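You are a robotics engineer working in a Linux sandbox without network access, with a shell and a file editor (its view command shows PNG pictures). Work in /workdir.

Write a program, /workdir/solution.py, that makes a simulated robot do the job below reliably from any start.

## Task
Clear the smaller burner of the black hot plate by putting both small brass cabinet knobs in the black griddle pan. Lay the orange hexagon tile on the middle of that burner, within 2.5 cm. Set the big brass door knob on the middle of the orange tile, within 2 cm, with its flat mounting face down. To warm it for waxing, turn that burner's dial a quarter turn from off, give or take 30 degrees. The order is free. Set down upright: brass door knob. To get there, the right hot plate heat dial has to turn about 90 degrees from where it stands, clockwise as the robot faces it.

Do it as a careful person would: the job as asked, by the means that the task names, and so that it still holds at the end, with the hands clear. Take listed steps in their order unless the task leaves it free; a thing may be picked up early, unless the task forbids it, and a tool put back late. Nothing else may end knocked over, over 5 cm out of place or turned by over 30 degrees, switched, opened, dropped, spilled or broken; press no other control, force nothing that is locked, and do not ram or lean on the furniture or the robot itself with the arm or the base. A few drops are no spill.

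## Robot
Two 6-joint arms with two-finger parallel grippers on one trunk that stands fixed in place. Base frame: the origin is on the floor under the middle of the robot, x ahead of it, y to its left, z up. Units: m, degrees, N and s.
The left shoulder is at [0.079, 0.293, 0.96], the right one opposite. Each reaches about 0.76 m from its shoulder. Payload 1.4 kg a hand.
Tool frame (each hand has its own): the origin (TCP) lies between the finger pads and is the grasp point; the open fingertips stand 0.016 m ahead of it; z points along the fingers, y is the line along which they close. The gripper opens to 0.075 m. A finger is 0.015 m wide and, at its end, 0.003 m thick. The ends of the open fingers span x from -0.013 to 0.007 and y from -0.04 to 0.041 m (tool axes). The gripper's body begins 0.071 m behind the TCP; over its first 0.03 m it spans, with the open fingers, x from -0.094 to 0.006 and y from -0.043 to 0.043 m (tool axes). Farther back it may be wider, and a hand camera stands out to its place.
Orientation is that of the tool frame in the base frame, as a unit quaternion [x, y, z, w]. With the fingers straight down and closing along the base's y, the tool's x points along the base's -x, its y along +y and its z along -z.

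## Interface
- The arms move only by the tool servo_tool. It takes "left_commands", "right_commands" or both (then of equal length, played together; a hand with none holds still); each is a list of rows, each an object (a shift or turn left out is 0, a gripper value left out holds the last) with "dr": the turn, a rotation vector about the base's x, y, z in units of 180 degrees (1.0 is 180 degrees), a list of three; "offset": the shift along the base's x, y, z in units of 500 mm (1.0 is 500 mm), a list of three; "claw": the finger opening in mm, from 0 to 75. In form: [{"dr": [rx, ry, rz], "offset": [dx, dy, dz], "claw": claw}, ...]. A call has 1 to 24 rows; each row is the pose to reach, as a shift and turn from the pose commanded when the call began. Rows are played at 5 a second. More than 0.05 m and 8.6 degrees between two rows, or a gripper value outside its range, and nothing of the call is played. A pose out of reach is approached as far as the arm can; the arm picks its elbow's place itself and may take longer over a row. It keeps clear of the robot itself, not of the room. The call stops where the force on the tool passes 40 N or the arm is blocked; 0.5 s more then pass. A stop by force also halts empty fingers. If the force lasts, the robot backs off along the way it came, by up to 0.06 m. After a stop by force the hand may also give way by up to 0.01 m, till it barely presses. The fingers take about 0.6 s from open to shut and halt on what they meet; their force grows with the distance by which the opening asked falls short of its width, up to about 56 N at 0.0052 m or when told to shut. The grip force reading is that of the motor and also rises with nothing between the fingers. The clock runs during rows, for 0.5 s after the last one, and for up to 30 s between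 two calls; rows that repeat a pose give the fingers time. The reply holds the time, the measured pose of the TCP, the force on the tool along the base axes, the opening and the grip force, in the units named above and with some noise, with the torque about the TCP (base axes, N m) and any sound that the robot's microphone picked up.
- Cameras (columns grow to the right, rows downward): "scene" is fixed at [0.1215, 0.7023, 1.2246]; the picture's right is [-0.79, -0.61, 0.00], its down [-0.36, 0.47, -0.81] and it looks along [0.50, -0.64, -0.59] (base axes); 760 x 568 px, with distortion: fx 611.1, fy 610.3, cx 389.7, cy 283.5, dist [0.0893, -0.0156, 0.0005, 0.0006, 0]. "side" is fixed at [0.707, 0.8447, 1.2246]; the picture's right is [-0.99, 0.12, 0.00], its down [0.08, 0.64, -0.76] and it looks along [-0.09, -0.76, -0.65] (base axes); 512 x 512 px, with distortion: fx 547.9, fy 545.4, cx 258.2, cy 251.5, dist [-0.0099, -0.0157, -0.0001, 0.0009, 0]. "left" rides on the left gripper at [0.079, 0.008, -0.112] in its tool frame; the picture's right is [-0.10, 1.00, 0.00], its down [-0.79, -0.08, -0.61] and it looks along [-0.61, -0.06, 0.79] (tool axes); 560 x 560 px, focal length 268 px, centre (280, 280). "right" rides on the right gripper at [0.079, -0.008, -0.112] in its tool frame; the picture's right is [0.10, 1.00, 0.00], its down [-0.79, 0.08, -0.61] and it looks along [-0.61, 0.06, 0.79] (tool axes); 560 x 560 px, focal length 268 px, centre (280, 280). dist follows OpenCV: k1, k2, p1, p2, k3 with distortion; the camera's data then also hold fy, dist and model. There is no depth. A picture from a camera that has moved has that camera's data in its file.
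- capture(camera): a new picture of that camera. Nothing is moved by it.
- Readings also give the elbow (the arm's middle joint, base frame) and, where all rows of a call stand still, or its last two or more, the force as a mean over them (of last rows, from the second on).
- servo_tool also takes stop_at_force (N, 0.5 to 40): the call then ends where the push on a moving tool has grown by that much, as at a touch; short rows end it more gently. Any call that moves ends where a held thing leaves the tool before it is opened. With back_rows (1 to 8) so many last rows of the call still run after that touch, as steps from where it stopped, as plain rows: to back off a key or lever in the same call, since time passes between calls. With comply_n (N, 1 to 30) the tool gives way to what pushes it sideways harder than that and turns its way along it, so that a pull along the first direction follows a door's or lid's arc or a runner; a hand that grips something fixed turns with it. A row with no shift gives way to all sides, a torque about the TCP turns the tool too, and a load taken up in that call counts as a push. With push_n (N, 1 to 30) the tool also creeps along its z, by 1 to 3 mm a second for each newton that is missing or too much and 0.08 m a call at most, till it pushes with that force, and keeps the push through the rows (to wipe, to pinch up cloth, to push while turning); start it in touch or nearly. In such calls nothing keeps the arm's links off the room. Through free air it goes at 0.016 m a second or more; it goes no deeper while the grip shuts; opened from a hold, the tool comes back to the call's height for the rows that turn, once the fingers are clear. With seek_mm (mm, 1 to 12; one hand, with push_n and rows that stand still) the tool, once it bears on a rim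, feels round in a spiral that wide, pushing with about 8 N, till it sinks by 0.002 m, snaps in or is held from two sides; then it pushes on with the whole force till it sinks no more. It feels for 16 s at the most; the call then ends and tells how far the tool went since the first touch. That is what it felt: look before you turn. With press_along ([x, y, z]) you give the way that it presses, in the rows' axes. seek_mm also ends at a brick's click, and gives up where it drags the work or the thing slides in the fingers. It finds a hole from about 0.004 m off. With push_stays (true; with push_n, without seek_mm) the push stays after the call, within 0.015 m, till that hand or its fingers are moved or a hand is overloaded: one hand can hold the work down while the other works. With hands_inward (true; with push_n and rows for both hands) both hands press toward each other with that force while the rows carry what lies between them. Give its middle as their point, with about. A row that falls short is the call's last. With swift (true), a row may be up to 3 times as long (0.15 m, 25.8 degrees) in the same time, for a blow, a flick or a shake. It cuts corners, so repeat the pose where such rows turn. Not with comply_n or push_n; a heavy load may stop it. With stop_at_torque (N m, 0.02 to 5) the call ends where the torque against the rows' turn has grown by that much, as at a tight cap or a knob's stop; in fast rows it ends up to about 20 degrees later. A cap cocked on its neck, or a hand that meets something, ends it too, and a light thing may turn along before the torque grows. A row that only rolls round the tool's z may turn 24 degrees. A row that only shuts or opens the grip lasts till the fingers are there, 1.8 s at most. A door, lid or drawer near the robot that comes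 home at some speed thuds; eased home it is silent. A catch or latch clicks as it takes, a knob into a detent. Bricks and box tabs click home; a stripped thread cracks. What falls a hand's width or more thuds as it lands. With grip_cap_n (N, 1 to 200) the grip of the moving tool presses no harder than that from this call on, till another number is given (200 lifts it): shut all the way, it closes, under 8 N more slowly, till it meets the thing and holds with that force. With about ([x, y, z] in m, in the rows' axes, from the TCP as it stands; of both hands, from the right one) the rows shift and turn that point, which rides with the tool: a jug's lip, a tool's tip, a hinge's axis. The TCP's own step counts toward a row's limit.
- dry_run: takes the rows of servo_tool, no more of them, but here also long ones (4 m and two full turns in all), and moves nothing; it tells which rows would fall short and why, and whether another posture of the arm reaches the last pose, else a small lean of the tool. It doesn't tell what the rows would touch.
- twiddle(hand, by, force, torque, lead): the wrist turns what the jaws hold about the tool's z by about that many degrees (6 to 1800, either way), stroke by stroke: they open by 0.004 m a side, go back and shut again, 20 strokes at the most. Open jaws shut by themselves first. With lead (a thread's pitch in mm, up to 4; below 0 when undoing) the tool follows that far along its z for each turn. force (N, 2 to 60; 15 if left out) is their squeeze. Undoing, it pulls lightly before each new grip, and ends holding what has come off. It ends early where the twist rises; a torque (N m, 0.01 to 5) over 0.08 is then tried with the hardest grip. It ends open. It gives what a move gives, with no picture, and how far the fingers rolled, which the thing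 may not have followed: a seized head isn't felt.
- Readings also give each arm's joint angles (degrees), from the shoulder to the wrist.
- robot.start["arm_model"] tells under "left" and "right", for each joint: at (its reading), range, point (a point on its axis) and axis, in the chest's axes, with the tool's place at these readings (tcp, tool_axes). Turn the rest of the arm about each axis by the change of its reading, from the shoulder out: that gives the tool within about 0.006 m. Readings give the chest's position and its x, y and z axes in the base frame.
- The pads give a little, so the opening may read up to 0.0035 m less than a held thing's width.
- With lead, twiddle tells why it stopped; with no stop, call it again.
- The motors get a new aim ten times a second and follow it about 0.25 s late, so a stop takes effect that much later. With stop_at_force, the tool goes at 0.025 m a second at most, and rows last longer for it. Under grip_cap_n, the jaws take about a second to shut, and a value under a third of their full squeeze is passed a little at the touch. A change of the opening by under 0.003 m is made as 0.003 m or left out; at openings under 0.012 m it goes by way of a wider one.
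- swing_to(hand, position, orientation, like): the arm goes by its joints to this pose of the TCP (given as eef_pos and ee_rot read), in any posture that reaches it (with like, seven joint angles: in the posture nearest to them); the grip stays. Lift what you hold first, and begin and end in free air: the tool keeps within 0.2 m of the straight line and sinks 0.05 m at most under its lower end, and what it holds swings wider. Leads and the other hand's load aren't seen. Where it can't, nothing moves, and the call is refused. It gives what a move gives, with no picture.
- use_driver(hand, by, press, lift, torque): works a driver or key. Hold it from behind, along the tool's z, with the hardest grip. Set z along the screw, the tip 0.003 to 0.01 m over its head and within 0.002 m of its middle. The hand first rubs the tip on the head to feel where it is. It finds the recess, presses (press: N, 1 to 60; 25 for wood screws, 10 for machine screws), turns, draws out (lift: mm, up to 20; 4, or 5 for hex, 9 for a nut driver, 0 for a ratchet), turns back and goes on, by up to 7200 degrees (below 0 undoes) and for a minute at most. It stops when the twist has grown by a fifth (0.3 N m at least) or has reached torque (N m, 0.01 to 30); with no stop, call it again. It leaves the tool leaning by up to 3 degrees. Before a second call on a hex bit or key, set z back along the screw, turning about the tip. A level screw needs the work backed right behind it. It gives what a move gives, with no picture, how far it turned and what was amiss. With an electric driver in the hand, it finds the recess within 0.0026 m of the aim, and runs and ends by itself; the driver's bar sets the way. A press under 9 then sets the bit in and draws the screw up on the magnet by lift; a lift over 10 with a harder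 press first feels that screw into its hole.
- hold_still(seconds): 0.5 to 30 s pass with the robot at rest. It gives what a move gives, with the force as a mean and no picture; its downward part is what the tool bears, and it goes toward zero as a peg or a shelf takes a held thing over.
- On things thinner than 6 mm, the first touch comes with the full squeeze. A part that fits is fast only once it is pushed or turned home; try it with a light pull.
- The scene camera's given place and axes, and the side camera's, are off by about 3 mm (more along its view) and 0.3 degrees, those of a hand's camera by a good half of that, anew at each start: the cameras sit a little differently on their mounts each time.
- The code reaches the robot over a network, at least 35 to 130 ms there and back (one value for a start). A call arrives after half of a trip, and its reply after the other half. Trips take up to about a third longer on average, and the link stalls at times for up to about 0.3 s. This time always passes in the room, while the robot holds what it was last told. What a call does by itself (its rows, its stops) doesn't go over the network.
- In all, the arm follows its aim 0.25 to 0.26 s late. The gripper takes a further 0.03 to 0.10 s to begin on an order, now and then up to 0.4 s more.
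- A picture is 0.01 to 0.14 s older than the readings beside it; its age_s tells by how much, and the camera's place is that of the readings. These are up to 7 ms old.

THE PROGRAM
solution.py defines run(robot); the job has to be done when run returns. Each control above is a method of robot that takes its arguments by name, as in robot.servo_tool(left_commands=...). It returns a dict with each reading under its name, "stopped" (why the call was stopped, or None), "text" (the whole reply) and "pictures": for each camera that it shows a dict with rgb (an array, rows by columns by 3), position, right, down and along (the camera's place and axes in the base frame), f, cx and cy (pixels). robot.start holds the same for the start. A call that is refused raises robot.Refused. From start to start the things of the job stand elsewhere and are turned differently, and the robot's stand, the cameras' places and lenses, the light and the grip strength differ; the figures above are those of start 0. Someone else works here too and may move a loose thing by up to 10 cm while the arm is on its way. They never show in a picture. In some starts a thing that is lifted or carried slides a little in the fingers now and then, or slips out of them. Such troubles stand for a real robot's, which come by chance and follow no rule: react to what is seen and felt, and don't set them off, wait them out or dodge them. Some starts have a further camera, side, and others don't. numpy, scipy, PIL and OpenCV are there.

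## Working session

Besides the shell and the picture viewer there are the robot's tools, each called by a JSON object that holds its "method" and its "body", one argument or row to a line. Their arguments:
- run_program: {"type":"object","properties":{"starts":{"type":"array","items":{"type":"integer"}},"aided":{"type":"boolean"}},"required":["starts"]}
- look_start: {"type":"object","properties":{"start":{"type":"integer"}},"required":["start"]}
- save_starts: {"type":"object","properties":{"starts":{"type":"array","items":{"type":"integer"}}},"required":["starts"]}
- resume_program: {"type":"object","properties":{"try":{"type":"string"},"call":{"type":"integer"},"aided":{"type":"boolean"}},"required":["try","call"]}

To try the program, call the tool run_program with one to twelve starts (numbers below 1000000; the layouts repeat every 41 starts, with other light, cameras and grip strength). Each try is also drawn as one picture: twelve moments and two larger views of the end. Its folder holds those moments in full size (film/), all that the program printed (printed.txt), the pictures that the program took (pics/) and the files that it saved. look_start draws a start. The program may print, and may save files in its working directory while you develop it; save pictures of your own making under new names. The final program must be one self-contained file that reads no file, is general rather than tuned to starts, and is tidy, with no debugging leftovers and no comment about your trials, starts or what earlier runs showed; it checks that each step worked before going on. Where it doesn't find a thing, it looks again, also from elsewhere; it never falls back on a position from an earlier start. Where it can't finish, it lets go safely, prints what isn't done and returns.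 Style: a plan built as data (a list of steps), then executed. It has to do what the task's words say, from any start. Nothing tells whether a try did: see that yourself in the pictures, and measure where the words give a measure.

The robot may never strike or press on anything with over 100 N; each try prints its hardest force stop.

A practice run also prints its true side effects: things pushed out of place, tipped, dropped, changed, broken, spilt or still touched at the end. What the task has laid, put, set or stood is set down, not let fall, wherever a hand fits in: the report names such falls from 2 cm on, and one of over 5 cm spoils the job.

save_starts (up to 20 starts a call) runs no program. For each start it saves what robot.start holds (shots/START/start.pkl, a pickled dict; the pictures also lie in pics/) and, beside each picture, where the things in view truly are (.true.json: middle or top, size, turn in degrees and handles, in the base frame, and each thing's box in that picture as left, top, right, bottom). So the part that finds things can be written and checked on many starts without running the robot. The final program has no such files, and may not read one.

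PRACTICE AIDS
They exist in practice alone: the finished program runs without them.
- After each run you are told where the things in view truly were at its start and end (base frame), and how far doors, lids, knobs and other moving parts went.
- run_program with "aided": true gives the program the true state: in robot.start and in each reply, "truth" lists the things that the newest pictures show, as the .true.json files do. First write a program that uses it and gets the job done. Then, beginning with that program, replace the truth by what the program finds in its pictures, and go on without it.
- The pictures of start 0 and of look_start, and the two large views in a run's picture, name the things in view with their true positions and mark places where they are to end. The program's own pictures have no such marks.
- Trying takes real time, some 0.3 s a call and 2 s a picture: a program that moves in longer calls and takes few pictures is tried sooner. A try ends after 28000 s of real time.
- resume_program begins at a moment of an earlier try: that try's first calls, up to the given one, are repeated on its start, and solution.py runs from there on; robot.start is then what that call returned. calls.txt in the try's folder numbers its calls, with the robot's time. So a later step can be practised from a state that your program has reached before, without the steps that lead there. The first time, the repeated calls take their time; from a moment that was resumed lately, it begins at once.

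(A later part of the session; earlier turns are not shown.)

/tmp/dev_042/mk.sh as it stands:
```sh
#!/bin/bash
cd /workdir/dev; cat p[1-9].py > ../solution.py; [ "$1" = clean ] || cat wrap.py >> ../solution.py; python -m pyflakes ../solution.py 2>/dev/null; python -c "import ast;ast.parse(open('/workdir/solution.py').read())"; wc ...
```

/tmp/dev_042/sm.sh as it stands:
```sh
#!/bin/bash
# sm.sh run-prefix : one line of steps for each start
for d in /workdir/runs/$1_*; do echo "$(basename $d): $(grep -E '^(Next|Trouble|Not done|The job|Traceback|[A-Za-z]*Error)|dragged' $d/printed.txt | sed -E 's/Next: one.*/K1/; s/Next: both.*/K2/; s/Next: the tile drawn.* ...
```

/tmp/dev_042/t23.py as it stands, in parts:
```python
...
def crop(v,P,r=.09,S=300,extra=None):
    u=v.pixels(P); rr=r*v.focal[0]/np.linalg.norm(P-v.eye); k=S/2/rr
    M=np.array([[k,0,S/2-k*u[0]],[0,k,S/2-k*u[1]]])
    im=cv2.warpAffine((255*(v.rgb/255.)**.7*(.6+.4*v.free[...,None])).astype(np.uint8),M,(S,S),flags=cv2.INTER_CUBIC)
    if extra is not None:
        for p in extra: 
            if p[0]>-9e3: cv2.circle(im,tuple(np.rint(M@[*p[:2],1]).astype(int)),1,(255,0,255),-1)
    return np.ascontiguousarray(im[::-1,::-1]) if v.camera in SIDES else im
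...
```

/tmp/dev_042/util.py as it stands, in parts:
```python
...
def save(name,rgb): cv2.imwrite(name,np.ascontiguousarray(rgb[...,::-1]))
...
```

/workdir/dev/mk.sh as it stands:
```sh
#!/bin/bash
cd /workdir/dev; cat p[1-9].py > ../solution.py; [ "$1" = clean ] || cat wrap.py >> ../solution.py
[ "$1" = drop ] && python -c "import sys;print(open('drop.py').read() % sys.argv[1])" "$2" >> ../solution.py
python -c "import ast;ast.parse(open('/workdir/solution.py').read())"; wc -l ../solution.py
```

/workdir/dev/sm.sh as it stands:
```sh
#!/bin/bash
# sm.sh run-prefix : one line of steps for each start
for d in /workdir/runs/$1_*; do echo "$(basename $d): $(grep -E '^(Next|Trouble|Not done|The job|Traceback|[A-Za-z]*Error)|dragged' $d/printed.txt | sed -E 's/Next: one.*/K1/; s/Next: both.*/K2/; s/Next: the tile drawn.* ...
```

```bash
cd /workdir/dev; cat p1.py p2.py p3.py
```

```text
"""Clear the small burner, lay the tile on it, stand the door knob on the tile and turn the burner's dial.

Lengths are in metres and angles in degrees. Positions are in the robot's base frame unless said otherwise.
"""
from contextlib import suppress
from dataclasses import dataclass, replace
from itertools import cycle

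import cv2
import numpy as np
from scipy.spatial.transform import Rotation

X, Y, Z = np.eye(3)


class Trouble(Exception):
    """A step did not go as planned."""


class Slip(Trouble):
    """The robot reports that a thing has left the fingers."""


# ---------------------------------------------------------------- geometry and arm kinematics

SIDES = {"left": 1, "right": -1}
UPPER_ARM, FOREARM, WRIST_LINK, WRIST_KINK = 0.264, 0.2522, 0.074, 13.76
WRIST_TO_TCP = np.array([0.044, 0.0, 0.1663])
JOINT_LOW = np.array([-100.0, -85.0, 7.0, -86.0, -86.0, -116.0])
JOINT_HIGH = np.array([100.0, 116.5, 135.0, 86.0, 86.0, 116.0])
LEAN = FOREARM / (UPPER_ARM + FOREARM)
BEND_ALONE = np.array([0.0, -LEAN, 1.0, LEAN - 1, 0.0, 0.0])
LEAST_GIVE = 1.5


def turn(axis, degrees):
    """Rotation matrices about axis 0, 1 or 2, one for each angle."""
    angle = np.radians(degrees)
    matrix = np.zeros(np.shape(angle) + (3, 3))
    i, j = (axis + 1) % 3, (axis + 2) % 3
    matrix[..., axis, axis] = 1
    matrix[..., i, i] = matrix[..., j, j] = np.cos(angle)
    matrix[..., j, i] = np.sin(angle)
    matrix[..., i, j] = -np.sin(angle)
    return matrix


def spin(vector):
    """The rotation matrix of a rotation vector in degrees."""
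    return Rotation.from_rotvec(vector, degrees=True).as_matrix()


def spin_between(start, end):
    """The rotation vector in degrees that turns the axes start into the axes end."""
    return Rotation.from_matrix(end @ np.swapaxes(start, -1, -2)).as_rotvec(degrees=True)


def attitude(heading, pitch, roll=0.0):
    """Tool axes for fingers that point along heading, pitch below level; at roll 0 they close level."""
    return turn(2, heading) @ turn(1, 90 + np.asarray(pitch)) @ turn(2, roll)


def level(heading):
    return turn(2, heading)[..., 0]


def heading_of(vector):
    return np.degrees(np.arctan2(vector[..., 1], vector[..., 0]))


def square_to(vector):
    """Two unit vectors at right angles to a vector and to each other."""
    return np.linalg.svd([vector])[2][1:]


def flat_distance(a, b):
    return np.linalg.norm((np.asarray(a) - b)[..., :2], axis=-1)


def arm_base(side):
    return np.array([0.06, 0.3 * SIDES[side], 0.96])


def skeleton(base, joints):
    """Shoulder, elbow, first wrist joint, second wrist joint and the tool's axes."""
    swivel, lift, bend, nod, wag, roll = np.moveaxis(np.asarray(joints, float), -1, 0)
    plane = turn(2, swivel)
    hand = plane @ turn(1, lift + bend + WRIST_KINK + nod)
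    shoulder = base + 0.02 * plane[..., 0]
    elbow = shoulder + UPPER_ARM * (plane @ turn(1, lift))[..., 2]
    wrist = elbow + FOREARM * (plane @ turn(1, lift + bend))[..., 2]
    return shoulder, elbow, wrist, wrist + WRIST_LINK * hand[..., 2], hand @ turn(0, wag) @ turn(2, roll)


def forward(base, joints):
    """The TCP and the tool's axes at these joint angles."""
    *_, wrist, axes = skeleton(base, joints)
    return wrist + axes @ WRIST_TO_TCP, axes


def elbow_give(shift, joints):
    """The part of a base shift that lies along the arm, in square degrees of the elbow's bend.

    The elbow bends by this over its angle to make up that part, which leaves a stretched arm too short.
    """
    along = (turn(2, joints[..., 0]) @ turn(1, joints[..., 1] + LEAN * joints[..., 2]))[..., 2]
    return np.abs((shift * along).sum(-1)) * (1 / UPPER_ARM + 1 / FOREARM) * np.degrees(1) ** 2


def shortened(shift, joints):
    """The joint angles that show how far an arm with a shifted base truly reaches."""
    give = elbow_give(shift, joints)
    bend = np.maximum(joints[..., 2], np.sqrt(give))
    return joints + (np.hypot(bend, give / bend) - joints[..., 2])[..., None] * BEND_ALONE


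def lengthened(shift, joints):
    """The inverse of shortened."""
    give, square = elbow_give(shift, joints), joints[..., 2] ** 2 / 2
    bend = np.sqrt(np.maximum(square + np.sqrt(np.maximum(square ** 2 - give ** 2, 0)), LEAST_GIVE * give))
    return joints + (bend - joints[..., 2])[..., None] * BEND_ALONE


def inverse(base, tcp, axes, offset, shift=0.0):
    """The joint angles that come nearest to tool poses, and how much farther the arm could reach (below 0: too far).

    The joints' ranges are moved by the offset; the base stands off its true place by the shift.
    """
    wrist = tcp - axes @ WRIST_TO_TCP - base
    swivel = heading_of(wrist)
    rest = turn(2, -swivel) @ axes
    slope = np.arctan2(rest[..., 0, 2], rest[..., 2, 2]) % (2 * np.pi)
    wag = -np.arcsin(np.clip(rest[..., 1, 2], -1, 1))
    roll = np.arctan2(rest[..., 1, 0], rest[..., 1, 1])
    out = np.hypot(wrist[..., 0], wrist[..., 1]) - 0.02 - WRIST_LINK * np.sin(slope)
    up = wrist[..., 2] - WRIST_LINK * np.cos(slope)
    span, aim = np.hypot(out, up), np.degrees(np.arctan2(out, up)) % 360
    give = elbow_give(shift, np.stack([swivel, aim, 0 * aim], -1))
    least = np.maximum(np.clip((aim - JOINT_HIGH[1] - offset[1]) / LEAN, JOINT_LOW[2], 150), np.sqrt(LEAST_GIVE * give))
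    longest = np.abs(UPPER_ARM + FOREARM * np.exp(1j * np.radians(np.hypot(least, give / least))))
    bend = np.arccos(np.maximum((np.minimum(span, longest) ** 2 - UPPER_ARM ** 2 - FOREARM ** 2) / (2 * UPPER_ARM * FOREARM), -1))
    lift = np.radians(aim) - np.arctan2(FOREARM * np.sin(bend), UPPER_ARM + FOREARM * np.cos(bend))
    nod = slope - lift - bend - np.radians(WRIST_KINK)
    return np.stack([swivel, *np.degrees([lift, bend, nod, wag, roll])], -1), longest - span


# ---------------------------------------------------------------- pictures

NEAR, FAR, ALL_ROUND = 1, -1, 0
DARK, BRIGHT, EITHER = 1, -1, 0
SHAPE_DOUBT, MARK_DOUBT = 0.0012, 0.003


class View:
    """A picture without lens distortion, its camera's place (eye) and axes (right, down, along as columns)."""

    def __init__(self, picture):
        self.focal = np.array([picture["f"], picture.get("fy", picture["f"])])
        self.middle = np.array([picture["cx"], picture["cy"]]) - 0.5
        lens = np.array([[self.focal[0], 0, self.middle[0]], [0, self.focal[1], self.middle[1]], [0, 0, 1]])
        dist = np.array(picture.get("dist", np.zeros(5)), float)
        rgb = np.ascontiguousarray(picture["rgb"][..., :3], np.uint8)
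        self.size = np.array(rgb.shape[1::-1])
        inside = cv2.undistort(np.full(rgb.shape[:2], 255, np.uint8), lens, dist) // 250
        self.free = cv2.erode(inside, np.ones((7, 7), np.uint8), borderValue=0)
        self.eye = np.array(picture["position"], float)
        self.axes = Rotation.from_matrix(np.transpose([picture["right"], picture["down"], picture["along"]])).as_matrix()
        rgb = cv2.GaussianBlur(cv2.undistort(rgb, lens, dist).astype(np.float32), (0, 0), 0.6)
        self.tone = np.sqrt(rgb.mean(-1) + 4)
        self.colours, self.blue = self.colour_maps(rgb)
        self.plain = (1 - sum(self.colours.values())) * (rgb.max(-1) < 240)

    @staticmethod
    def colour_maps(rgb):
        """How surely each pixel is brass or orange, and how surely blue, once the light's colour cast is taken out."""
        high = rgb.max(-1)
        grey = (high < 245) & (high - rgb.min(-1) < 0.33 * high)
        white = rgb[grey & (high >= np.percentile(high[grey], 75))].mean(0)
        red, green, blue = np.moveaxis(rgb / white, -1, 0)
        warm = np.clip(((red - blue) / (red + 0.08) - 0.16) / 0.24, 0, 1)
        yellow = np.clip(((green - blue) / np.maximum(red - blue, 0.01) - 0.42) / 0.14, 0, 1)
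        pink = np.clip(((red - green) / (red + 0.5) - 0.06) / 0.08, 0, 1)
        colours = {"brass": warm * yellow * (green < 1.05 * red), "orange": np.maximum(warm, pink) * (1 - yellow) * (green > 0.3 * red)}
        return colours, np.clip(((blue - red) / (blue + 0.08) - 0.08) / 0.3, 0, 1)

    def pixels(self, points, eye=None, axes=None):
        """Where points show; those behind the camera land far outside the picture."""
        local = (points - (self.eye if eye is None else eye)) @ (self.axes if axes is None else axes)
        depth = local[..., 2:]
        return np.where(depth > 0.01, local[..., :2] / np.maximum(depth, 0.01) * self.focal + self.middle, -1e4)

    def rays(self, pixels):
        flat = (pixels - self.middle) / self.focal
        return np.concatenate([flat, np.ones_like(flat[..., :1])], -1) @ self.axes.T

    def at_height(self, pixel, height):
        ray = self.rays(pixel)
        return self.eye + ray * (height - self.eye[2]) / min(ray[2], -1e-3)

    def sample(self, image, pixels):
        """The image at these pixels; beyond the picture its border, which is never free."""
        column, row = np.moveaxis(np.clip(np.rint(pixels), 0, self.size - 1).astype(int), -1, 0)
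        return image[row, column]

    def cover(self, points):
        """Leave out what the convex hull of these points hides."""
        pixels = self.pixels(points)
        pixels = pixels[np.abs(pixels).max(-1) < 9e3]
        if len(pixels) > 2:
            cv2.fillConvexPoly(self.free, cv2.convexHull(pixels.astype(np.int32)), 0)

    def edge_field(self, blur):
        """For each pixel the way toward the brighter side, and the edge's way without that sign (angle doubled)."""
        grey = cv2.GaussianBlur(self.tone, (0, 0), 1.0)
        slope = (cv2.Sobel(grey, -1, 1, 0) + 1j * cv2.Sobel(grey, -1, 0, 1)) / 8
        way = slope / (np.abs(slope) + 1e-6)
        crest = cv2.Canny(np.int16(slope.real * 1000), np.int16(slope.imag * 1000), 60, 120, L2gradient=True) > 0
        strength = np.minimum(np.abs(slope), 0.5) * crest * self.free
        parts = np.stack([way * strength, way ** 2 * strength], -1).astype(np.complex64)
        return cv2.GaussianBlur(parts.view(np.float32), (0, 0), blur).view(np.complex64)

    def nearest_edges(self, marks, reach):
        """How far the best edge lies outside each traced mark, in pixels, and how much it counts."""
        steps = np.arange(-reach - 1, reach + 1.01, 0.5)
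        pixels, outward, contrast = marks[:, None, :2], marks[:, None, 2:4], marks[:, 4:5]
        profile = 0
        for shift in (-2, 0, 2):
            places = (pixels + steps[:, None] * outward + shift * outward[..., ::-1] * [-1, 1]).astype(np.float32)
            profile = profile + cv2.remap(self.tone, places, None, cv2.INTER_LINEAR, borderMode=cv2.BORDER_REPLICATE) / 3
        rise = profile[:, 2:] - profile[:, :-2]
        rise = np.where(contrast == EITHER, np.abs(rise), rise * contrast)
        before, here, after = rise[:, :-2], rise[:, 1:-1], rise[:, 2:]
        merit = here * (here >= before) * (here >= after) * np.exp(-0.5 * (steps[2:-2] / reach) ** 2)
        best = np.arange(len(marks)), merit.argmax(1)
        fine = 0.25 * (before[best] - after[best]) / np.minimum(before[best] - 2 * here[best] + after[best], -1e-6)
        found = merit[best] > 0
        return steps[2:-2][best[1]] + fine * found, np.clip((here[best] - 0.12) / 0.4, 0, 1) * found


def grid(*axes):
    return np.stack(np.meshgrid(*axes, indexing="ij"), -1).reshape(-1, len(axes))


def circle(radius, height=0.0, count=16):
    return radius * level(np.arange(count) * 360 / count) + height * Z


def rectangle(front, back, right, left, height=0.0):
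    return np.array([(front, right, height), (back, right, height), (back, left, height), (front, left, height)])


def placed(points, poses):
    """Points of a thing's own frame, for poses given as x, y, z and heading."""
    poses = np.asarray(poses, float)
    return points @ np.swapaxes(turn(2, poses[..., 3]), -1, -2) + poses[..., None, :3]


def outline(corners, shows=ALL_ROUND, inside=EITHER, spacing=0.01, closed=True):
    """Marks along a level polygon that runs anticlockwise.

    Each holds a point, one just ahead of it, on which side of the thing it shows and how the inside looks.
    """
    corners = np.asarray(corners, float)
    marks = []
    for start, end in list(zip(corners, np.roll(corners, -1, 0)))[:None if closed else -1]:
        length = np.linalg.norm(end - start)
        count = max(int(length / spacing), 1)
        for part in (np.arange(count) + 0.5) / count:
            point = start + part * (end - start)
            marks.append([*point, *(point + 0.0005 * (end - start) / length), shows, inside])
    return np.array(marks)


def trace(marks, poses, view, eye=None, axes=None):
    """For each pose and mark: its pixel (far outside if hidden), the way outward, the inside's look, pixels a metre."""
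    points, ahead = placed(marks[:, :3], poses), placed(marks[:, 3:6], poses)
    way, sight = ahead - points, (view.eye if eye is None else eye) - points
    shown = (way[..., 1] * sight[..., 0] - way[..., 0] * sight[..., 1]) * marks[:, 6] >= 0
    pixels = view.pixels(points, eye, axes)
    outward = (view.pixels(ahead, eye, axes) - pixels)[..., ::-1] * [-1, 1]
    outward /= np.linalg.norm(outward, axis=-1, keepdims=True) + 1e-9
    return np.dstack([np.where(shown[..., None], pixels, -1e4), outward, np.broadcast_to(marks[:, 7], shown.shape),
                      view.focal[0] / np.linalg.norm(sight, axis=-1)])


def edge_scores(views, draw, trials, blur):
    """For each trial, how well the marks that draw(view, trials) traces lie on edges."""
    scores = np.zeros(len(trials))
    for view in views:
        ways = view.edge_field(blur)
        for batch in np.array_split(np.arange(len(trials)), len(trials) // 1000 + 1):
            marks = draw(view, trials[batch])
            back = marks[..., 2] - 1j * marks[..., 3]
            seen = view.sample(ways, marks[..., :2])
            match = np.where(marks[..., 4] == EITHER, seen[..., 1] * back ** 2, seen[..., 0] * back * marks[..., 4])
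            scores[batch] += match.real.sum(-1)
    return scores


def outline_scores(views, marks, poses, blur):
    """The same for the marks of one thing in each of these poses."""
    return edge_scores(views, lambda view, trials: trace(marks, trials, view), poses, blur)


def fit_edges(views, draw, prior, spread, guess, reaches=(6, 4, 2.5, 2)):
    """Fit values, with a prior and its covariance, so that the traced marks lie on edges.

    Returns the values, their covariance, how many marks found an edge and how many were in sight.
    """
    values = np.array(guess, float)
    firmness = np.linalg.inv(spread)
    nudges = np.sqrt(np.diag(spread)) / 100
    for reach in reaches:
        found = [np.zeros((0, len(values) + 3))]
        for view in views:
            marks = draw(view, values + np.r_[[0 * nudges], np.diag(nudges)])
            marks = marks[:, view.sample(view.free, marks[..., :2]).all(0)]
            if marks.size:
                slopes = ((marks[1:, :, :2] - marks[0, :, :2]) * marks[0, :, 2:4]).sum(-1).T / nudges
                found.append(np.column_stack([*view.nearest_edges(marks[0], reach + 1), marks[0, :, 5], slopes]))
        found = np.concatenate(found)
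        misses, weights, scales, slopes = *found[:, :3].T, found[:, 3:]
        change = np.zeros(len(values))
        for width in np.maximum(reach / np.array([1, 2, 3, 3]), 1):
            trust = weights / (1 + ((misses - slopes @ change) / np.maximum(width, SHAPE_DOUBT * scales)) ** 2) ** 2
            pull = slopes.T * trust / (1 + (MARK_DOUBT * scales) ** 2)
            covariance = np.linalg.inv(pull @ slopes + firmness)
            change = covariance @ (pull @ misses + firmness @ (prior - values))
        values = values + change
    return values, covariance, trust.sum(), len(trust)


# ---------------------------------------------------------------- clearance

BEAM_MIDDLE, BEAM_HALF = np.array([0.0, 0.0, 0.824]), np.array([0.15, 0.42, 0.028])


def hand_balls(opening):
    """Balls (x, y, z, radius; tool axes) that cover the hand, its camera first, with the room they should keep."""
    body = [(0.086, 0.0, -0.122, 0.021), (0.02, 0.0, -0.12, 0.01), (0.05, 0.0, -0.12, 0.01)]
    body += [(-0.044, 0.0, z, 0.036) for z in (-0.11, -0.15, -0.185)]
    body += [(x, y, z, 0.005) for x in (0.006, -0.044, -0.094) for y in (-0.043, 0, 0.043) for z in (-0.071, -0.09)]
    finger = np.array([(x, y, 0.016 - back, 0.04 * back) for back in (0.0, 0.012, 0.025, 0.04, 0.058, 0.076)
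                       for x in (0.006, -0.008 - back / 2, -0.008 - back) for y in (0, 0.003 + 0.28 * back)])
    finger[:, 1] += opening / 2
    return np.r_[body, finger, finger * [1, -1, 1, 1]]


@dataclass
class Solid:
    """An upright box (two half sizes), cylinder (one) or tube (with a hollow) that the arms keep clear of."""
    centre: np.ndarray
    half: tuple
    top: float
    heading: float = 0.0
    hollow: float = 0.0

    def rim_distance(self, points):
        """The level distance of points from the outline, below 0 inside."""
        local = (points - self.centre) @ turn(2, self.heading)[:, :2]
        if len(self.half) == 2:
            over = np.abs(local) - self.half
            return np.linalg.norm(np.maximum(over, 0), axis=-1) + np.minimum(over.max(-1), 0)
        radius = np.linalg.norm(local, axis=-1)
        return np.maximum(radius - self.half[0], self.hollow - radius) if self.hollow else radius - self.half[0]

    def distance(self, points):
        aside, above = self.rim_distance(points), points[..., 2] - self.top
        return np.hypot(np.maximum(aside, 0), np.maximum(above, 0)) + np.minimum(np.maximum(aside, above), 0)


def arm_balls(base, joints, balls):
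    """The middles and radii of the balls on the tool, then of those that cover the arm up to the elbow."""
    _, elbow, wrist, knuckle, axes = skeleton(base, joints)
    tool = (knuckle + axes @ WRIST_TO_TCP)[..., None, :] + balls[:, :3] @ np.swapaxes(axes, -1, -2)
    links = [(wrist + knuckle) / 2] + [wrist + (elbow - wrist) * part for part in np.linspace(0, 1, 5)]
    return np.concatenate([tool, np.stack(links, -2)], -2), np.r_[balls[:, 3], 0.045, 0.052, 0.04, 0.044, 0.052, 0.065]


def clearance(base, joints, balls, solids):
    """The least room between the arm, with these balls on its tool, and the solids."""
    points, radii = arm_balls(base, joints, balls)
    return np.min([(solid.distance(points) - radii).min(-1) for solid in solids], axis=0)


def body_clearance(base, joints, balls):
    """The least room to the beam that bears the arms, and between the hand's camera and the upper arm."""
    points, radii = arm_balls(base, joints, balls)
    beam = np.linalg.norm(np.maximum(np.abs(points - BEAM_MIDDLE) - BEAM_HALF, 0), axis=-1) - radii
    shoulder, elbow = skeleton(base, joints)[:2]
    upper_arm = np.linalg.norm(np.linspace(shoulder, elbow, 9) - points[..., 0, :], axis=-1).min(0) - 0.058
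    return np.minimum(beam.min(-1), upper_arm)


def support(solids, points):
    """The height of the highest solid under points."""
    return np.max([np.where(solid.rim_distance(points) < 0, solid.top, -1) for solid in solids], axis=0)


def even(solids, spots, radius):
    """Whether the support is at one height for that far round each spot."""
    return (support(solids, spots[:, None] + circle(radius)) == support(solids, spots)[:, None]).all(1)


def in_sight(points, eye, solids):
    """Which points none of the solids hides from an eye."""
    way = eye - points
    rays = points + np.arange(0.01, 0.3, 0.01)[:, None, None] / np.maximum(np.linalg.norm(way, axis=-1, keepdims=True), 0.3) * way
    return np.min([solid.distance(rays).min(0) for solid in solids], axis=0) > -0.002
```

```bash
cd /workdir; ls runs/062_start262/pics | grep png | tr '\n' ' '; echo; ls runs/062_start253/pics | grep png | tr '\n' ' '; ls runs/062_start253; cat dev/rv.py; cat dev/lg.sh dev/sm2.sh
```

```text
000_left.png 000_right.png 000_scene.png 000_side.png 001_scene.png 002_side.png 003_left.png 004_right.png 008_right.png 012_left.png 013_left.png 015_scene.png 016_side.png 019_left.png 021_left.png 035_left.png 046_left.png 047_scene.png 048_side.png 051_left.png 053_left.png 072_left.png 073_scene.png 074_side.png 079_right.png 081_right.png 086_right.png 087_scene.png 088_side.png 090_right.png 093_right.png 116_right.png 117_scene.png 118_side.png 120_right.png 122_right.png 126_right.png 127_scene.png 128_side.png 132_left.png 134_left.png 148_left.png 149_scene.png 150_side.png 154_right.png 157_right.png 184_right.png 185_scene.png 186_side.png 188_right.png 190_right.png 208_right.png 209_scene.png 210_side.png 212_right.png 215_right.png 216_scene.png 217_side.png 219_right.png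 221_right.png 240_right.png 251_right.png 252_scene.png 253_side.png 255_right.png 263_right.png 265_scene.png 266_side.png 268_right.png 279_right.png 280_scene.png 281_side.png 291_right.png 292_scene.png 293_side.png 296_right.png 297_scene.png 298_side.png 300_right.png 306_right.png 307_scene.png 308_side.png 311_right.png 313_right.png 323_right.png 330_right.png 331_scene.png 332_side.png 334_right.png 336_right.png 341_right.png 342_scene.png 343_side.png 347_left.png 351_left.png 352_scene.png 353_side.png 355_left.png 357_left.png 362_left.png 363_scene.png 364_side.png 366_left.png 368_left.png 373_left.png 374_scene.png 375_side.png 378_left.png 380_left.png 385_left.png 386_scene.png 387_side.png 389_left.png 391_left.png 396_left.png 397_scene.png 398_side.png 400_scene.png 401_side.png 
000_left.png 000_right.png 000_scene.png 000_side.png 001_scene.png 002_side.png 003_left.png 004_right.png 008_right.png 012_left.png 013_left.png 015_scene.png 016_side.png 019_left.png 021_left.png 041_left.png 042_scene.png 043_side.png 046_left.png 048_left.png 060_left.png 067_left.png 068_scene.png 069_side.png 072_left.png 074_left.png 092_left.png 093_scene.png 094_side.png 096_left.png 098_left.png 124_scene.png 125_side.png 126_left.png 127_right.png 131_right.png 135_left.png 136_left.png 138_scene.png 139_side.png 142_left.png 143_scene.png 144_side.png 147_left.png 148_scene.png 149_side.png 152_left.png 153_scene.png 154_side.png 157_left.png 158_scene.png 159_side.png 162_left.png 163_scene.png 164_side.png 167_left.png 168_scene.png 169_side.png 172_left.png 173_scene.png 174_side.png 177_left.png 178_scene.png 179_side.png 181_scene.png 182_side.png calls.txt
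film
film.png
pics
printed.txt
solution.py
exec(open('ld.py').read())
import pickle,json,re
from PIL import Image
def pic(f): return dict(json.load(open(f)),rgb=np.array(Image.open(f[:-4]+'png').convert('RGB')))
class Run:
    def __init__(s,name):
        s.d='/workdir/runs/'+name; s.U=pickle.load(open(s.d+'/upd.pkl','rb'))
        s.F=[f for f in sorted(glob.glob(s.d+'/pics/*.json')) if not f.endswith('true.json')]
        s.log=open(s.d+'/printed.txt').read()
    def truth(s,n,name):
        L=[(int(m[1]),eval(m[2]),float(m[3]),float(m[4])) for m in re.finditer(r'\[(\d+)\] TRUE %s (\[.*?\]) (\S+) (\S+)'%name,s.log)]
        return [l for l in L if l[0]<=n+2]
    def at(s,n,fixed=True):
        u=[u for u in s.U if u['n']==n][0]; side=u['side']; r={**u['replies']['left'],**{k:v for k,v in u['replies']['right'].items() if k.startswith('right')}}
        ax=Rotation.from_quat(r[side+'_ee_rot']).as_matrix(); e=r[side+'_eef_pos']+ax@[.079,.008*SIDES[side],-.112]
        k=sum(x['side']==side and x['n']<=n for x in s.U)
        H=[f for f in s.F if f.endswith(side+'.json')]; c=[(np.linalg.norm(json.load(open(f))['position']-e)+1e-4*abs(i-k-2),f) for i,f in enumerate(H)]
        f=min(c)[1]; P={side:pic(f)}
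        for g in s.F[s.F.index(f)+1:]:
            cam=g.split('_')[-1][:-5]
            if cam in SIDES or cam in P: break
            P[cam]=pic(g)
        class R:
            start=dict(r,pictures={c:pic(g) for g in s.F if '/000_' in g for c in [g.split('_')[-1][:-5]]})
            capture=staticmethod(lambda camera:dict(pictures=P))
        job=Job(R); job.site.adopt(u['values'].copy(),FIRST_SPREAD*.05,[])
        return job,[job.site.view(c) for c in P if fixed or c==side]
#!/bin/bash
# lg.sh run [from-regex] [to-regex]
grep -vE '^\s*$|TEXT stops so far: [0-9]+, the hardest at [0-9]+ N \[' /workdir/runs/$1/printed.txt | cut -c1-190 | sed -n "/${2:-.}/,/${3:-^cpu}/p"
#!/bin/bash
./sm.sh $1 | sed -E 's/\{the (first|second) cabinet knob is no longer where it was\}/{gone}/g; s/\{practice drop\}/{D}/g; s/(first|second) cabinet //g'
```

```bash
cd /workdir; python - <<'E'
from PIL import Image, ImageDraw
d='runs/062_start262/pics/'
names=['072_left','079_right','081_right','086_right','090_right','093_right','116_right','122_right','157_right','184_right','351_left','357_left']
W=Image.new('RGB',(4*420,3*420))
for i,n in enumerate(names):
    im=Image.open(d+n+'.png').convert('RGB').rotate(180).resize((420,420)); ImageDraw.Draw(im).text((4,4),n,fill=(255,0,0)); W.paste(im,(i%4*420,i//4*420))
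W.save('dev/m1.png')
E
```

```text
(no output)
```

View /workdir/dev/m1.png

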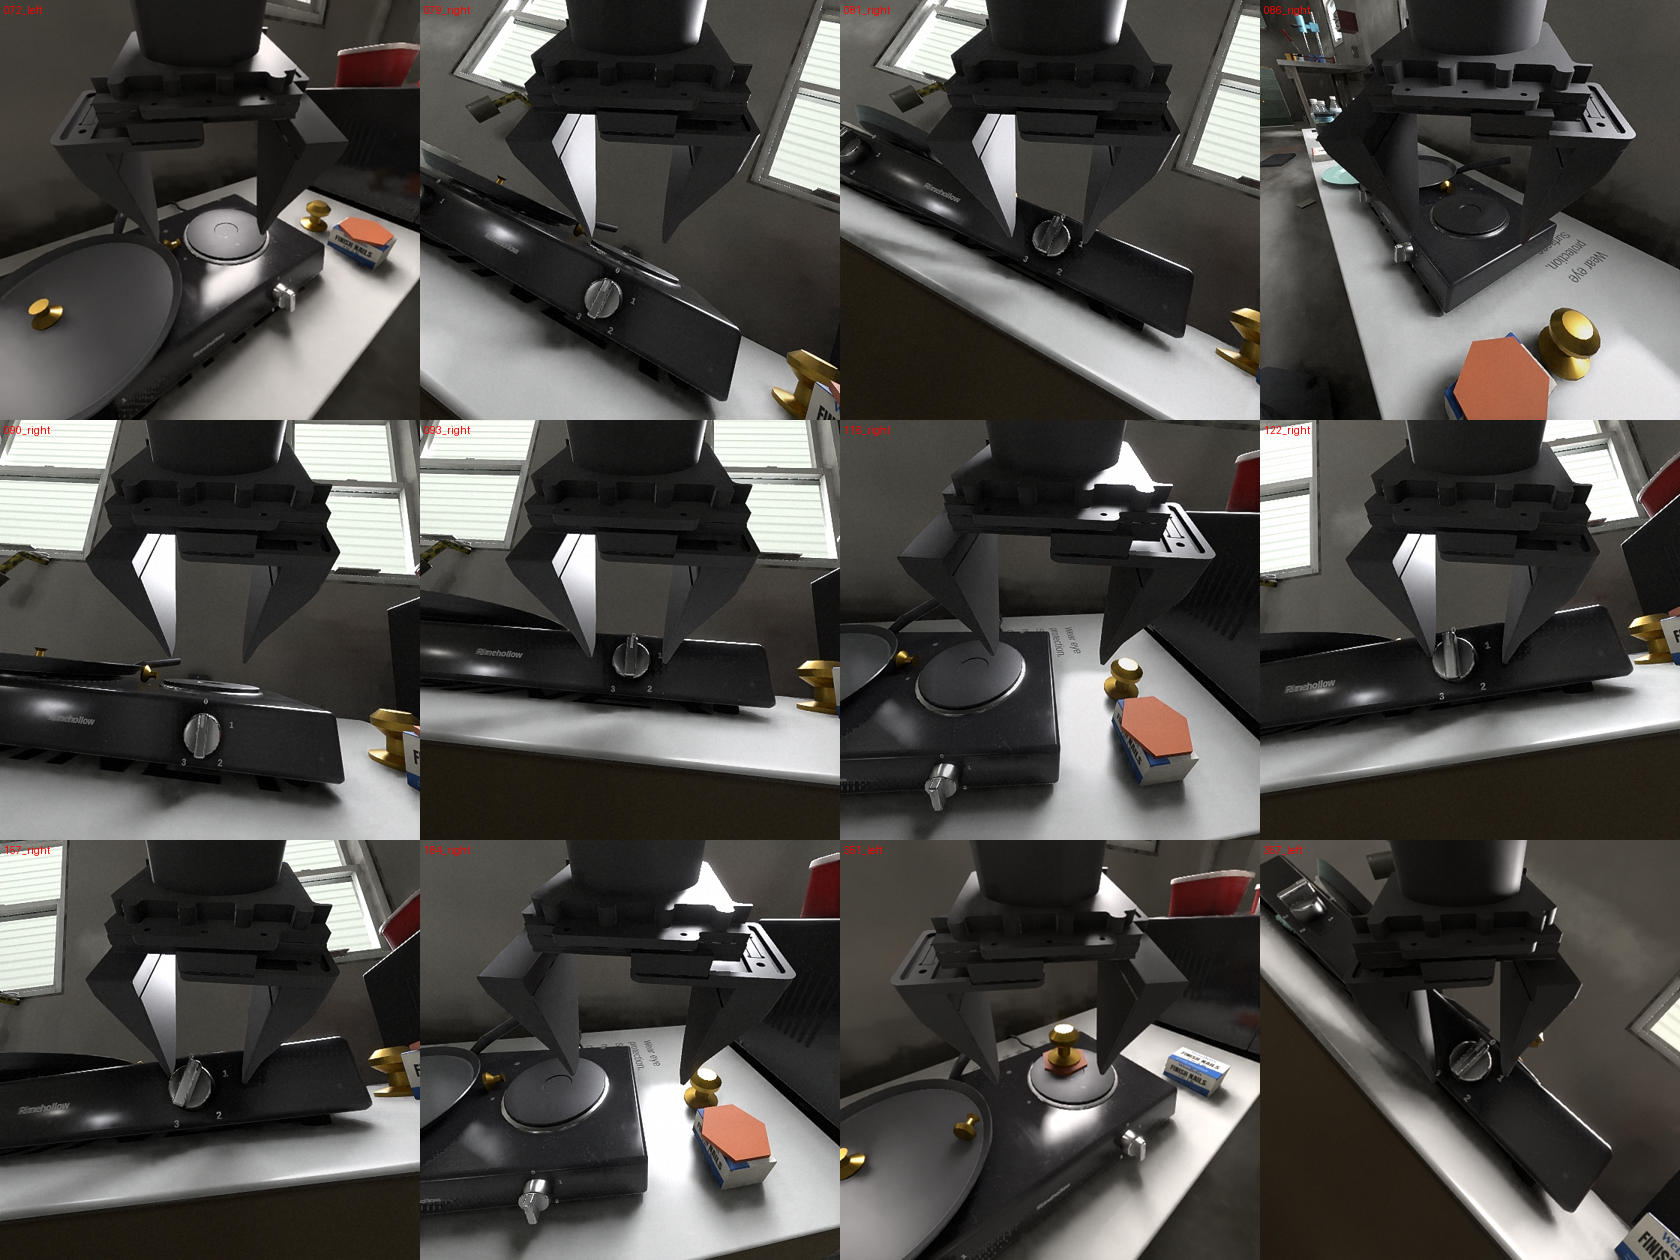

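```bash
cd /workdir; python - <<'E'
from PIL import Image, ImageDraw
d='runs/062_start253/pics/'
names=['021_left','041_left','067_left','074_left','092_left','136_left','142_left','147_left']
W=Image.new('RGB',(4*420,2*420))
for i,n in enumerate(names):
    im=Image.open(d+n+'.png').convert('RGB').rotate(180).crop((100,150,460,510)).resize((420,420)); ImageDraw.Draw(im).text((4,4),n,fill=(255,0,0)); W.paste(im,(i%4*420,i//4*420))
W.save('dev/m1.png')
E
cd dev; ./mk.sh
```

```text
2011 ../solution.py
```

View /workdir/dev/m1.png

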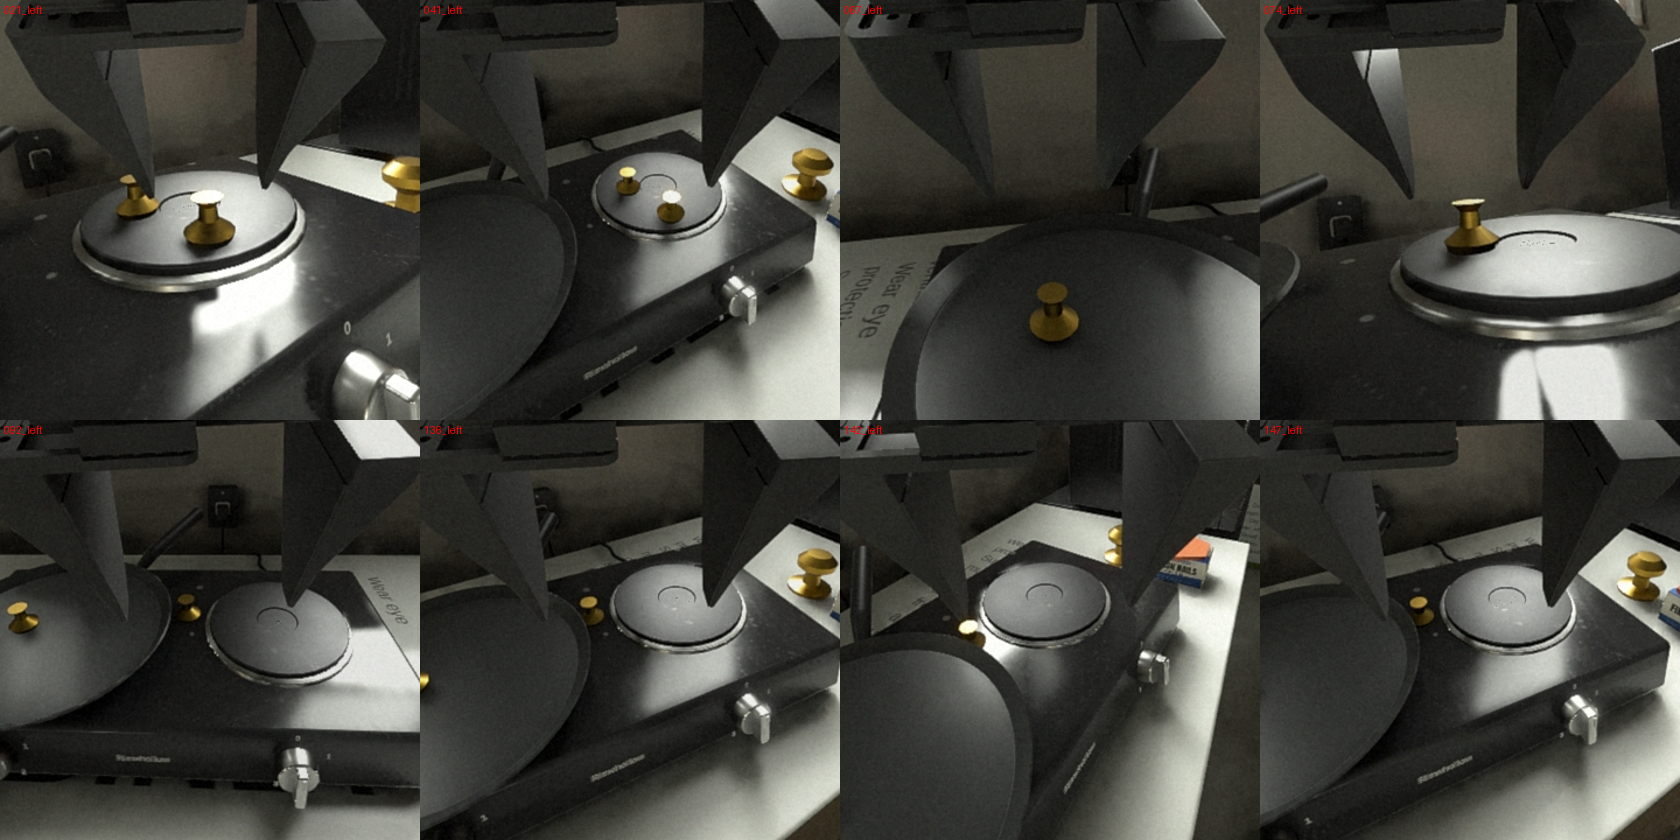

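{"method": "run_program", "body": {
  "starts": [255,259,262,253],
  "aided": true
}}

```text
start 255: the program ran to its end; ended at 408 s after 187 calls; force stops 0; side effects: none; picture: runs/063_start255/film.png
truly, at the start (base frame, m): cabinet knob middle [0.49, 0.13, 0.527], turned -180.0 degrees; griddle pan middle [0.586, 0.317, 0.537], turned -30.0 degrees; cabinet knob middle [0.55, 0.15, 0.527], turned -180.0 degrees; hexagon floor tile middle [0.4, -0.12, 0.493], turned 180.0 degrees; right plate top [0.54, 0.115, 0.515], turned -90.0 degrees; brass door knob middle [0.498, -0.176, 0.472], turned 70.0 degrees; right hot plate heat dial middle [0.399, 0.115, 0.479], turned to 210.0 degrees (shut 210.0, open 0.0); soda cup middle [0.43, -0.375, 0.815], turned 180.0 degrees; finish nail box middle [0.4, -0.12, 0.465], turned 180.0 degrees; takeout box middle [0.6, -0.41, 0.77], turned -90.0 degrees; left hot plate heat dial middle [0.399, 0.365, 0.479], turned to 210.0 degrees (shut 210.0, open 0.0); hot plate middle [0.535, 0.24, 0.477], turned -90.0 degrees
truly, at the end (base frame, m): cabinet knob middle [0.521, 0.389, 0.532], turned -147.0 degrees; griddle pan middle [0.586, 0.317, 0.537], turned -30.0 degrees; cabinet knob middle [0.521, 0.32, 0.532], turned -160.0 degrees; hexagon floor tile middle [0.544, 0.116, 0.518], turned -114.0 degrees; right plate top [0.54, 0.115, 0.515], turned -90.0 degrees; brass door knob middle [0.545, 0.115, 0.554], turned 95.0 degrees; right hot plate heat dial middle [0.398, 0.115, 0.479], turned to 124.7 degrees (shut 210.0, open 0.0); soda cup middle [0.43, -0.375, 0.815], turned 180.0 degrees; takeout box middle [0.47, -0.59, 0.76], turned -90.0 degrees; takeout box middle [0.6, -0.41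, 0.77], turned -90.0 degrees; microwave door middle [0.348, -0.514, 0.591], turned to 0.0 degrees (shut 0.0, open 100.0)
truly, parts that move: right hot plate heat dial turns from 210 (shut) to 0 (open) degrees: 210 at the start, 111.2 to 210 on the way, 124.7 at the end; left hot plate heat dial turns from 210 (shut) to 0 (open) degrees: 210 at the start, 210 to 210 on the way, 210 at the end; microwave door turns from 0 (shut) to 100 (open) degrees: 0 at the start, 0 to 0 on the way, 0 at the end

start 259: the program ran to its end; ended at 318 s after 142 calls; force stops 0; side effects: none; picture: runs/063_start259/film.png
truly, at the start (base frame, m): cabinet knob middle [0.54, 0.08, 0.527], turned 180.0 degrees; griddle pan middle [0.636, 0.267, 0.537], turned -30.0 degrees; cabinet knob middle [0.6, 0.1, 0.527], turned 180.0 degrees; hexagon floor tile middle [0.45, -0.17, 0.493], turned 180.0 degrees; right plate top [0.59, 0.065, 0.515], turned -90.0 degrees; brass door knob middle [0.55, -0.211, 0.472], turned -29.0 degrees; right hot plate heat dial middle [0.449, 0.065, 0.479], turned to 210.0 degrees (shut 210.0, open 0.0); soda cup middle [0.48, -0.425, 0.815], turned 180.0 degrees; takeout box middle [0.65, -0.46, 0.77], turned -90.0 degrees; left hot plate heat dial middle [0.449, 0.315, 0.479], turned to 210.0 degrees (shut 210.0, open 0.0); finish nail box middle [0.45, -0.17, 0.465], turned 180.0 degrees; hot plate middle [0.585, 0.19, 0.477], turned -90.0 degrees; microwave door middle [0.398, -0.564, 0.591], turned to 0.0 degrees (shut 0.0, open 100.0); takeout box middle [0.52, -0.64, 0.76], turned -90.0 degrees
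truly, at the end (base frame, m): cabinet knob middle [0.572, 0.337, 0.532], turned -151.0 degrees; griddle pan middle [0.636, 0.267, 0.537], turned -30.0 degrees; cabinet knob middle [0.572, 0.269, 0.532], turned -162.0 degrees; hexagon floor tile middle [0.592, 0.067, 0.518], turned -126.0 degrees; right plate top [0.59, 0.065, 0.515], turned -90.0 degrees; brass door knob middle [0.59, 0.065, 0.554], turned -1.0 degrees; right hot plate heat dial middle [0.448, 0.065, 0.479], turned to 118.0 degrees (shut 210.0, open 0.0); soda cup middle [0.48, -0.425, 0.815], turned 180.0 degrees; takeout box middle [0.52, -0.64, 0.76], turned -90.0 degrees; microwave door middle [0.398, -0.564, 0.591], turned to 0.0 degrees (shut 0.0, open 100.0); takeout box middle [0.65, -0.46, 0.77], turned -90.0 degrees
truly, parts that move: right hot plate heat dial turns from 210 (shut) to 0 (open) degrees: 210 at the start, 118 to 210 on the way, 118 at the end; left hot plate heat dial turns from 210 (shut) to 0 (open) degrees: 210 at the start, 210 to 210 on the way, 210 at the end; microwave door turns from 0 (shut) to 100 (open) degrees: 0 at the start, 0 to 0 on the way, 0 at the end

start 262: the program ran to its end; ended at 308 s after 148 calls; force stops 0; side effects: none; picture: runs/063_start262/film.png
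truly, at the start (base frame, m): cabinet knob middle [0.54, -0.02, 0.527], turned 180.0 degrees; griddle pan middle [0.636, 0.167, 0.537], turned -30.0 degrees; cabinet knob middle [0.6, 0.0, 0.527], turned 180.0 degrees; hexagon floor tile middle [0.45, -0.27, 0.493], turned 180.0 degrees; right plate top [0.59, -0.035, 0.515], turned -90.0 degrees; brass door knob middle [0.554, -0.283, 0.472], turned 91.0 degrees; right hot plate heat dial middle [0.449, -0.035, 0.479], turned to 210.0 degrees (shut 210.0, open 0.0); soda cup middle [0.48, -0.525, 0.815], turned 180.0 degrees; creamer jar lid middle [0.528, 0.622, 0.534], turned -110.0 degrees; takeout box middle [0.65, -0.56, 0.77], turned -90.0 degrees; plate middle [0.485, 0.47, 0.451], turned 180.0 degrees; creamer jar middle [0.528, 0.622, 0.489], turned -110.0 degrees; finish nail box middle [0.45, -0.27, 0.465], turned 180.0 degrees; sugar jar lid middle [0.535, 0.779, 0.554], turned -110.0 degrees; left hot plate heat dial middle [0.449, 0.215, 0.479], turned to 210.0 degrees (shut 210.0, open 0.0)
truly, at the end (base frame, m): cabinet knob middle [0.568, 0.241, 0.532], turned -160.0 degrees; griddle pan middle [0.636, 0.167, 0.537], turned -30.0 degrees; cabinet knob middle [0.574, 0.166, 0.532], turned -167.0 degrees; hexagon floor tile middle [0.591, -0.035, 0.518], turned -118.0 degrees; right plate top [0.589, -0.035, 0.515], turned -90.0 degrees; brass door knob middle [0.591, -0.035, 0.554], turned 112.0 degrees; right hot plate heat dial middle [0.448, -0.035, 0.479], turned to 122.4 degrees (shut 210.0, open 0.0); soda cup middle [0.48, -0.525, 0.815], turned 180.0 degrees
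truly, parts that move: right hot plate heat dial turns from 210 (shut) to 0 (open) degrees: 210 at the start, 122.4 to 210 on the way, 122.4 at the end; left hot plate heat dial turns from 210 (shut) to 0 (open) degrees: 210 at the start, 210 to 210 on the way, 210 at the end; microwave door turns from 0 (shut) to 100 (open) degrees: 0 at the start, 0 to 0 on the way, 0 at the end

start 253: the program ran to its end; ended at 313 s after 142 calls; force stops 0; side effects: none; picture: runs/063_start253/film.png
truly, at the start (base frame, m): cabinet knob middle [0.59, 0.03, 0.527], turned 180.0 degrees; griddle pan middle [0.686, 0.217, 0.537], turned -30.0 degrees; cabinet knob middle [0.65, 0.05, 0.527], turned 180.0 degrees; hexagon floor tile middle [0.5, -0.22, 0.493], turned 180.0 degrees; right plate top [0.64, 0.015, 0.515], turned -90.0 degrees; brass door knob middle [0.603, -0.225, 0.472], turned 71.0 degrees; right hot plate heat dial middle [0.499, 0.015, 0.479], turned to 210.0 degrees (shut 210.0, open 0.0); soda cup middle [0.53, -0.475, 0.815], turned 180.0 degrees; left hot plate heat dial middle [0.499, 0.265, 0.479], turned to 210.0 degrees (shut 210.0, open 0.0); finish nail box middle [0.5, -0.22, 0.465], turned 180.0 degrees
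truly, at the end (base frame, m): cabinet knob middle [0.619, 0.288, 0.532], turned -155.0 degrees; griddle pan middle [0.686, 0.217, 0.537], turned -30.0 degrees; cabinet knob middle [0.617, 0.218, 0.532], turned -165.0 degrees; hexagon floor tile middle [0.642, 0.013, 0.518], turned -121.0 degrees; right plate top [0.64, 0.015, 0.515], turned -90.0 degrees; brass door knob middle [0.644, 0.015, 0.554], turned 78.0 degrees; right hot plate heat dial middle [0.498, 0.015, 0.479], turned to 121.8 degrees (shut 210.0, open 0.0); soda cup middle [0.53, -0.475, 0.815], turned 180.0 degrees
truly, parts that move: right hot plate heat dial turns from 210 (shut) to 0 (open) degrees: 210 at the start, 121.8 to 210 on the way, 121.8 at the end; left hot plate heat dial turns from 210 (shut) to 0 (open) degrees: 210 at the start, 210 to 210 on the way, 210 at the end; microwave door turns from 0 (shut) to 100 (open) degrees: 0 at the start, 0 to 0 on the way, 0 at the end
```

```bash
cd /workdir/dev; cat drop.py; cat sm.sh; cat ld.py; cat ed.py
```

```text
# ---- dev: practice drops
_DROP = %s
_dropped = {}
_tk = Worker.take
def _take(j, a, t, *x):
    r = _tk(j, a, t, *x); a._carrying = t.name.split()[-2 if 'knob' in t.name else -1]; return r
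Worker.take = _take
_fo = Arm.follow
def _follow(a, path, **k):
    kind = a.__dict__.pop('_carrying', None)
    if kind and _dropped.get(kind, 0) < _DROP.get(kind, (0,))[0]:
        _dropped[kind] = _dropped.get(kind, 0) + 1
        rng = np.random.default_rng(int(abs(a.pose()[0]).sum() * 1e7)); path = np.array(path)
        s = np.r_[0, np.cumsum(np.linalg.norm(np.diff(forward(a.base, path)[0], axis=0), axis=1))]
        n = max(int(np.searchsorted(s, s[-1] * rng.uniform(*_DROP[kind][1:]))), 1); n = min(n, len(path) - 2)
        _fo(a, path[:n], learn=False); _p('DROP', kind, n, len(path), a.pose()[0] * 1e3)
        _fo(a, path[n:n + 2], claw=a.opening() + .012, learn=False); a.grip(0)
        raise Slip('practice drop')
    return _fo(a, path, **k)
Arm.follow = _follow
PLAN[:] = PLAN[slice(*_DROP.get('steps', (None,)))]
#!/bin/bash
# sm.sh run-prefix : one line of steps for each start
for d in /workdir/runs/$1_*; do echo "$(basename $d): $(grep -E '^(Next|Trouble|Not done|The job|Traceback|[A-Za-z]*Error)|dragged' $d/printed.txt | sed -E 's/Next: one.*/K1/; s/Next: both.*/K2/; s/Next: the tile drawn.*/draw/; s/Next: the tile on the burner$/lay/; s/Next: the tile on the burner.s.*/nudge/; s/Next: the door.*/door/; s/Next: the dial.*/dial/; s/.*dragged.*/(drag)/; s/Trouble: (.{0,70}).*/{\1}/; s/The job is done./DONE/' | tr '\n' ' ' | cut -c1-700)"; done
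import glob,os
exec(''.join(open(f'/workdir/dev/p{k}.py').read() for k in range(1,10) if os.path.exists(f'/workdir/dev/p{k}.py')))
from util import start,truth,frame,save
import time,sys
np.set_printoptions(precision=1,suppress=True,linewidth=220)
class Fake:
    def __init__(s,n,side=True):
        s.start=start(n)
        if not side: s.start['pictures'].pop('side',0)
    def capture(s,camera): return s.start
def show(site,v,k=1.0,extra=None):
    im=cv2.resize((255*(v.rgb/255.)**.6*(.6+.4*v.free[...,None])).astype(np.uint8),None,fx=k,fy=k,interpolation=cv2.INTER_CUBIC)
    P=site.tracer([v])(v,site.values[None])[0,:,:2]
    for u in P[v.sample(v.free,P)>0]: cv2.circle(im,tuple(((u+.5)*k).astype(int)),1,(0,255,0),-1)
    if extra is not None:
        for u in v.pixels(extra): cv2.circle(im,tuple(((u+.5)*k).astype(int)),1,(255,0,255),-1)
    return im[::-1,::-1] if v.camera in SIDES else im
def mont(ims,cols,h=400,name='c1.png'):
    ims=[cv2.resize(i,(int(i.shape[1]*h/i.shape[0]),h),interpolation=cv2.INTER_AREA) for i in ims]
    rows=[np.hstack(ims[i:i+cols]) for i in range(0,len(ims),cols)]; W=max(r.shape[1] for r in rows)
    save(name,np.vstack([np.pad(r,((0,0),(0,W-r.shape[1]),(0,0))) for r in rows]))
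_view=Site.view
def _v(s,camera,reply=None):
    if reply is None: return _view(s,camera)
    r=s.robot
    class C: capture=staticmethod(lambda camera:reply)
    s.robot=C; v=_view(s,camera); s.robot=r; return v
Site.view=_v
def ed(f, *pairs):
    s = open('/workdir/dev/' + f).read()
    for a, b in zip(pairs[::2], pairs[1::2]):
        assert s.count(a) == 1, (f, s.count(a), a)
        s = s.replace(a, b)
    open('/workdir/dev/' + f, 'w').write(s)
```

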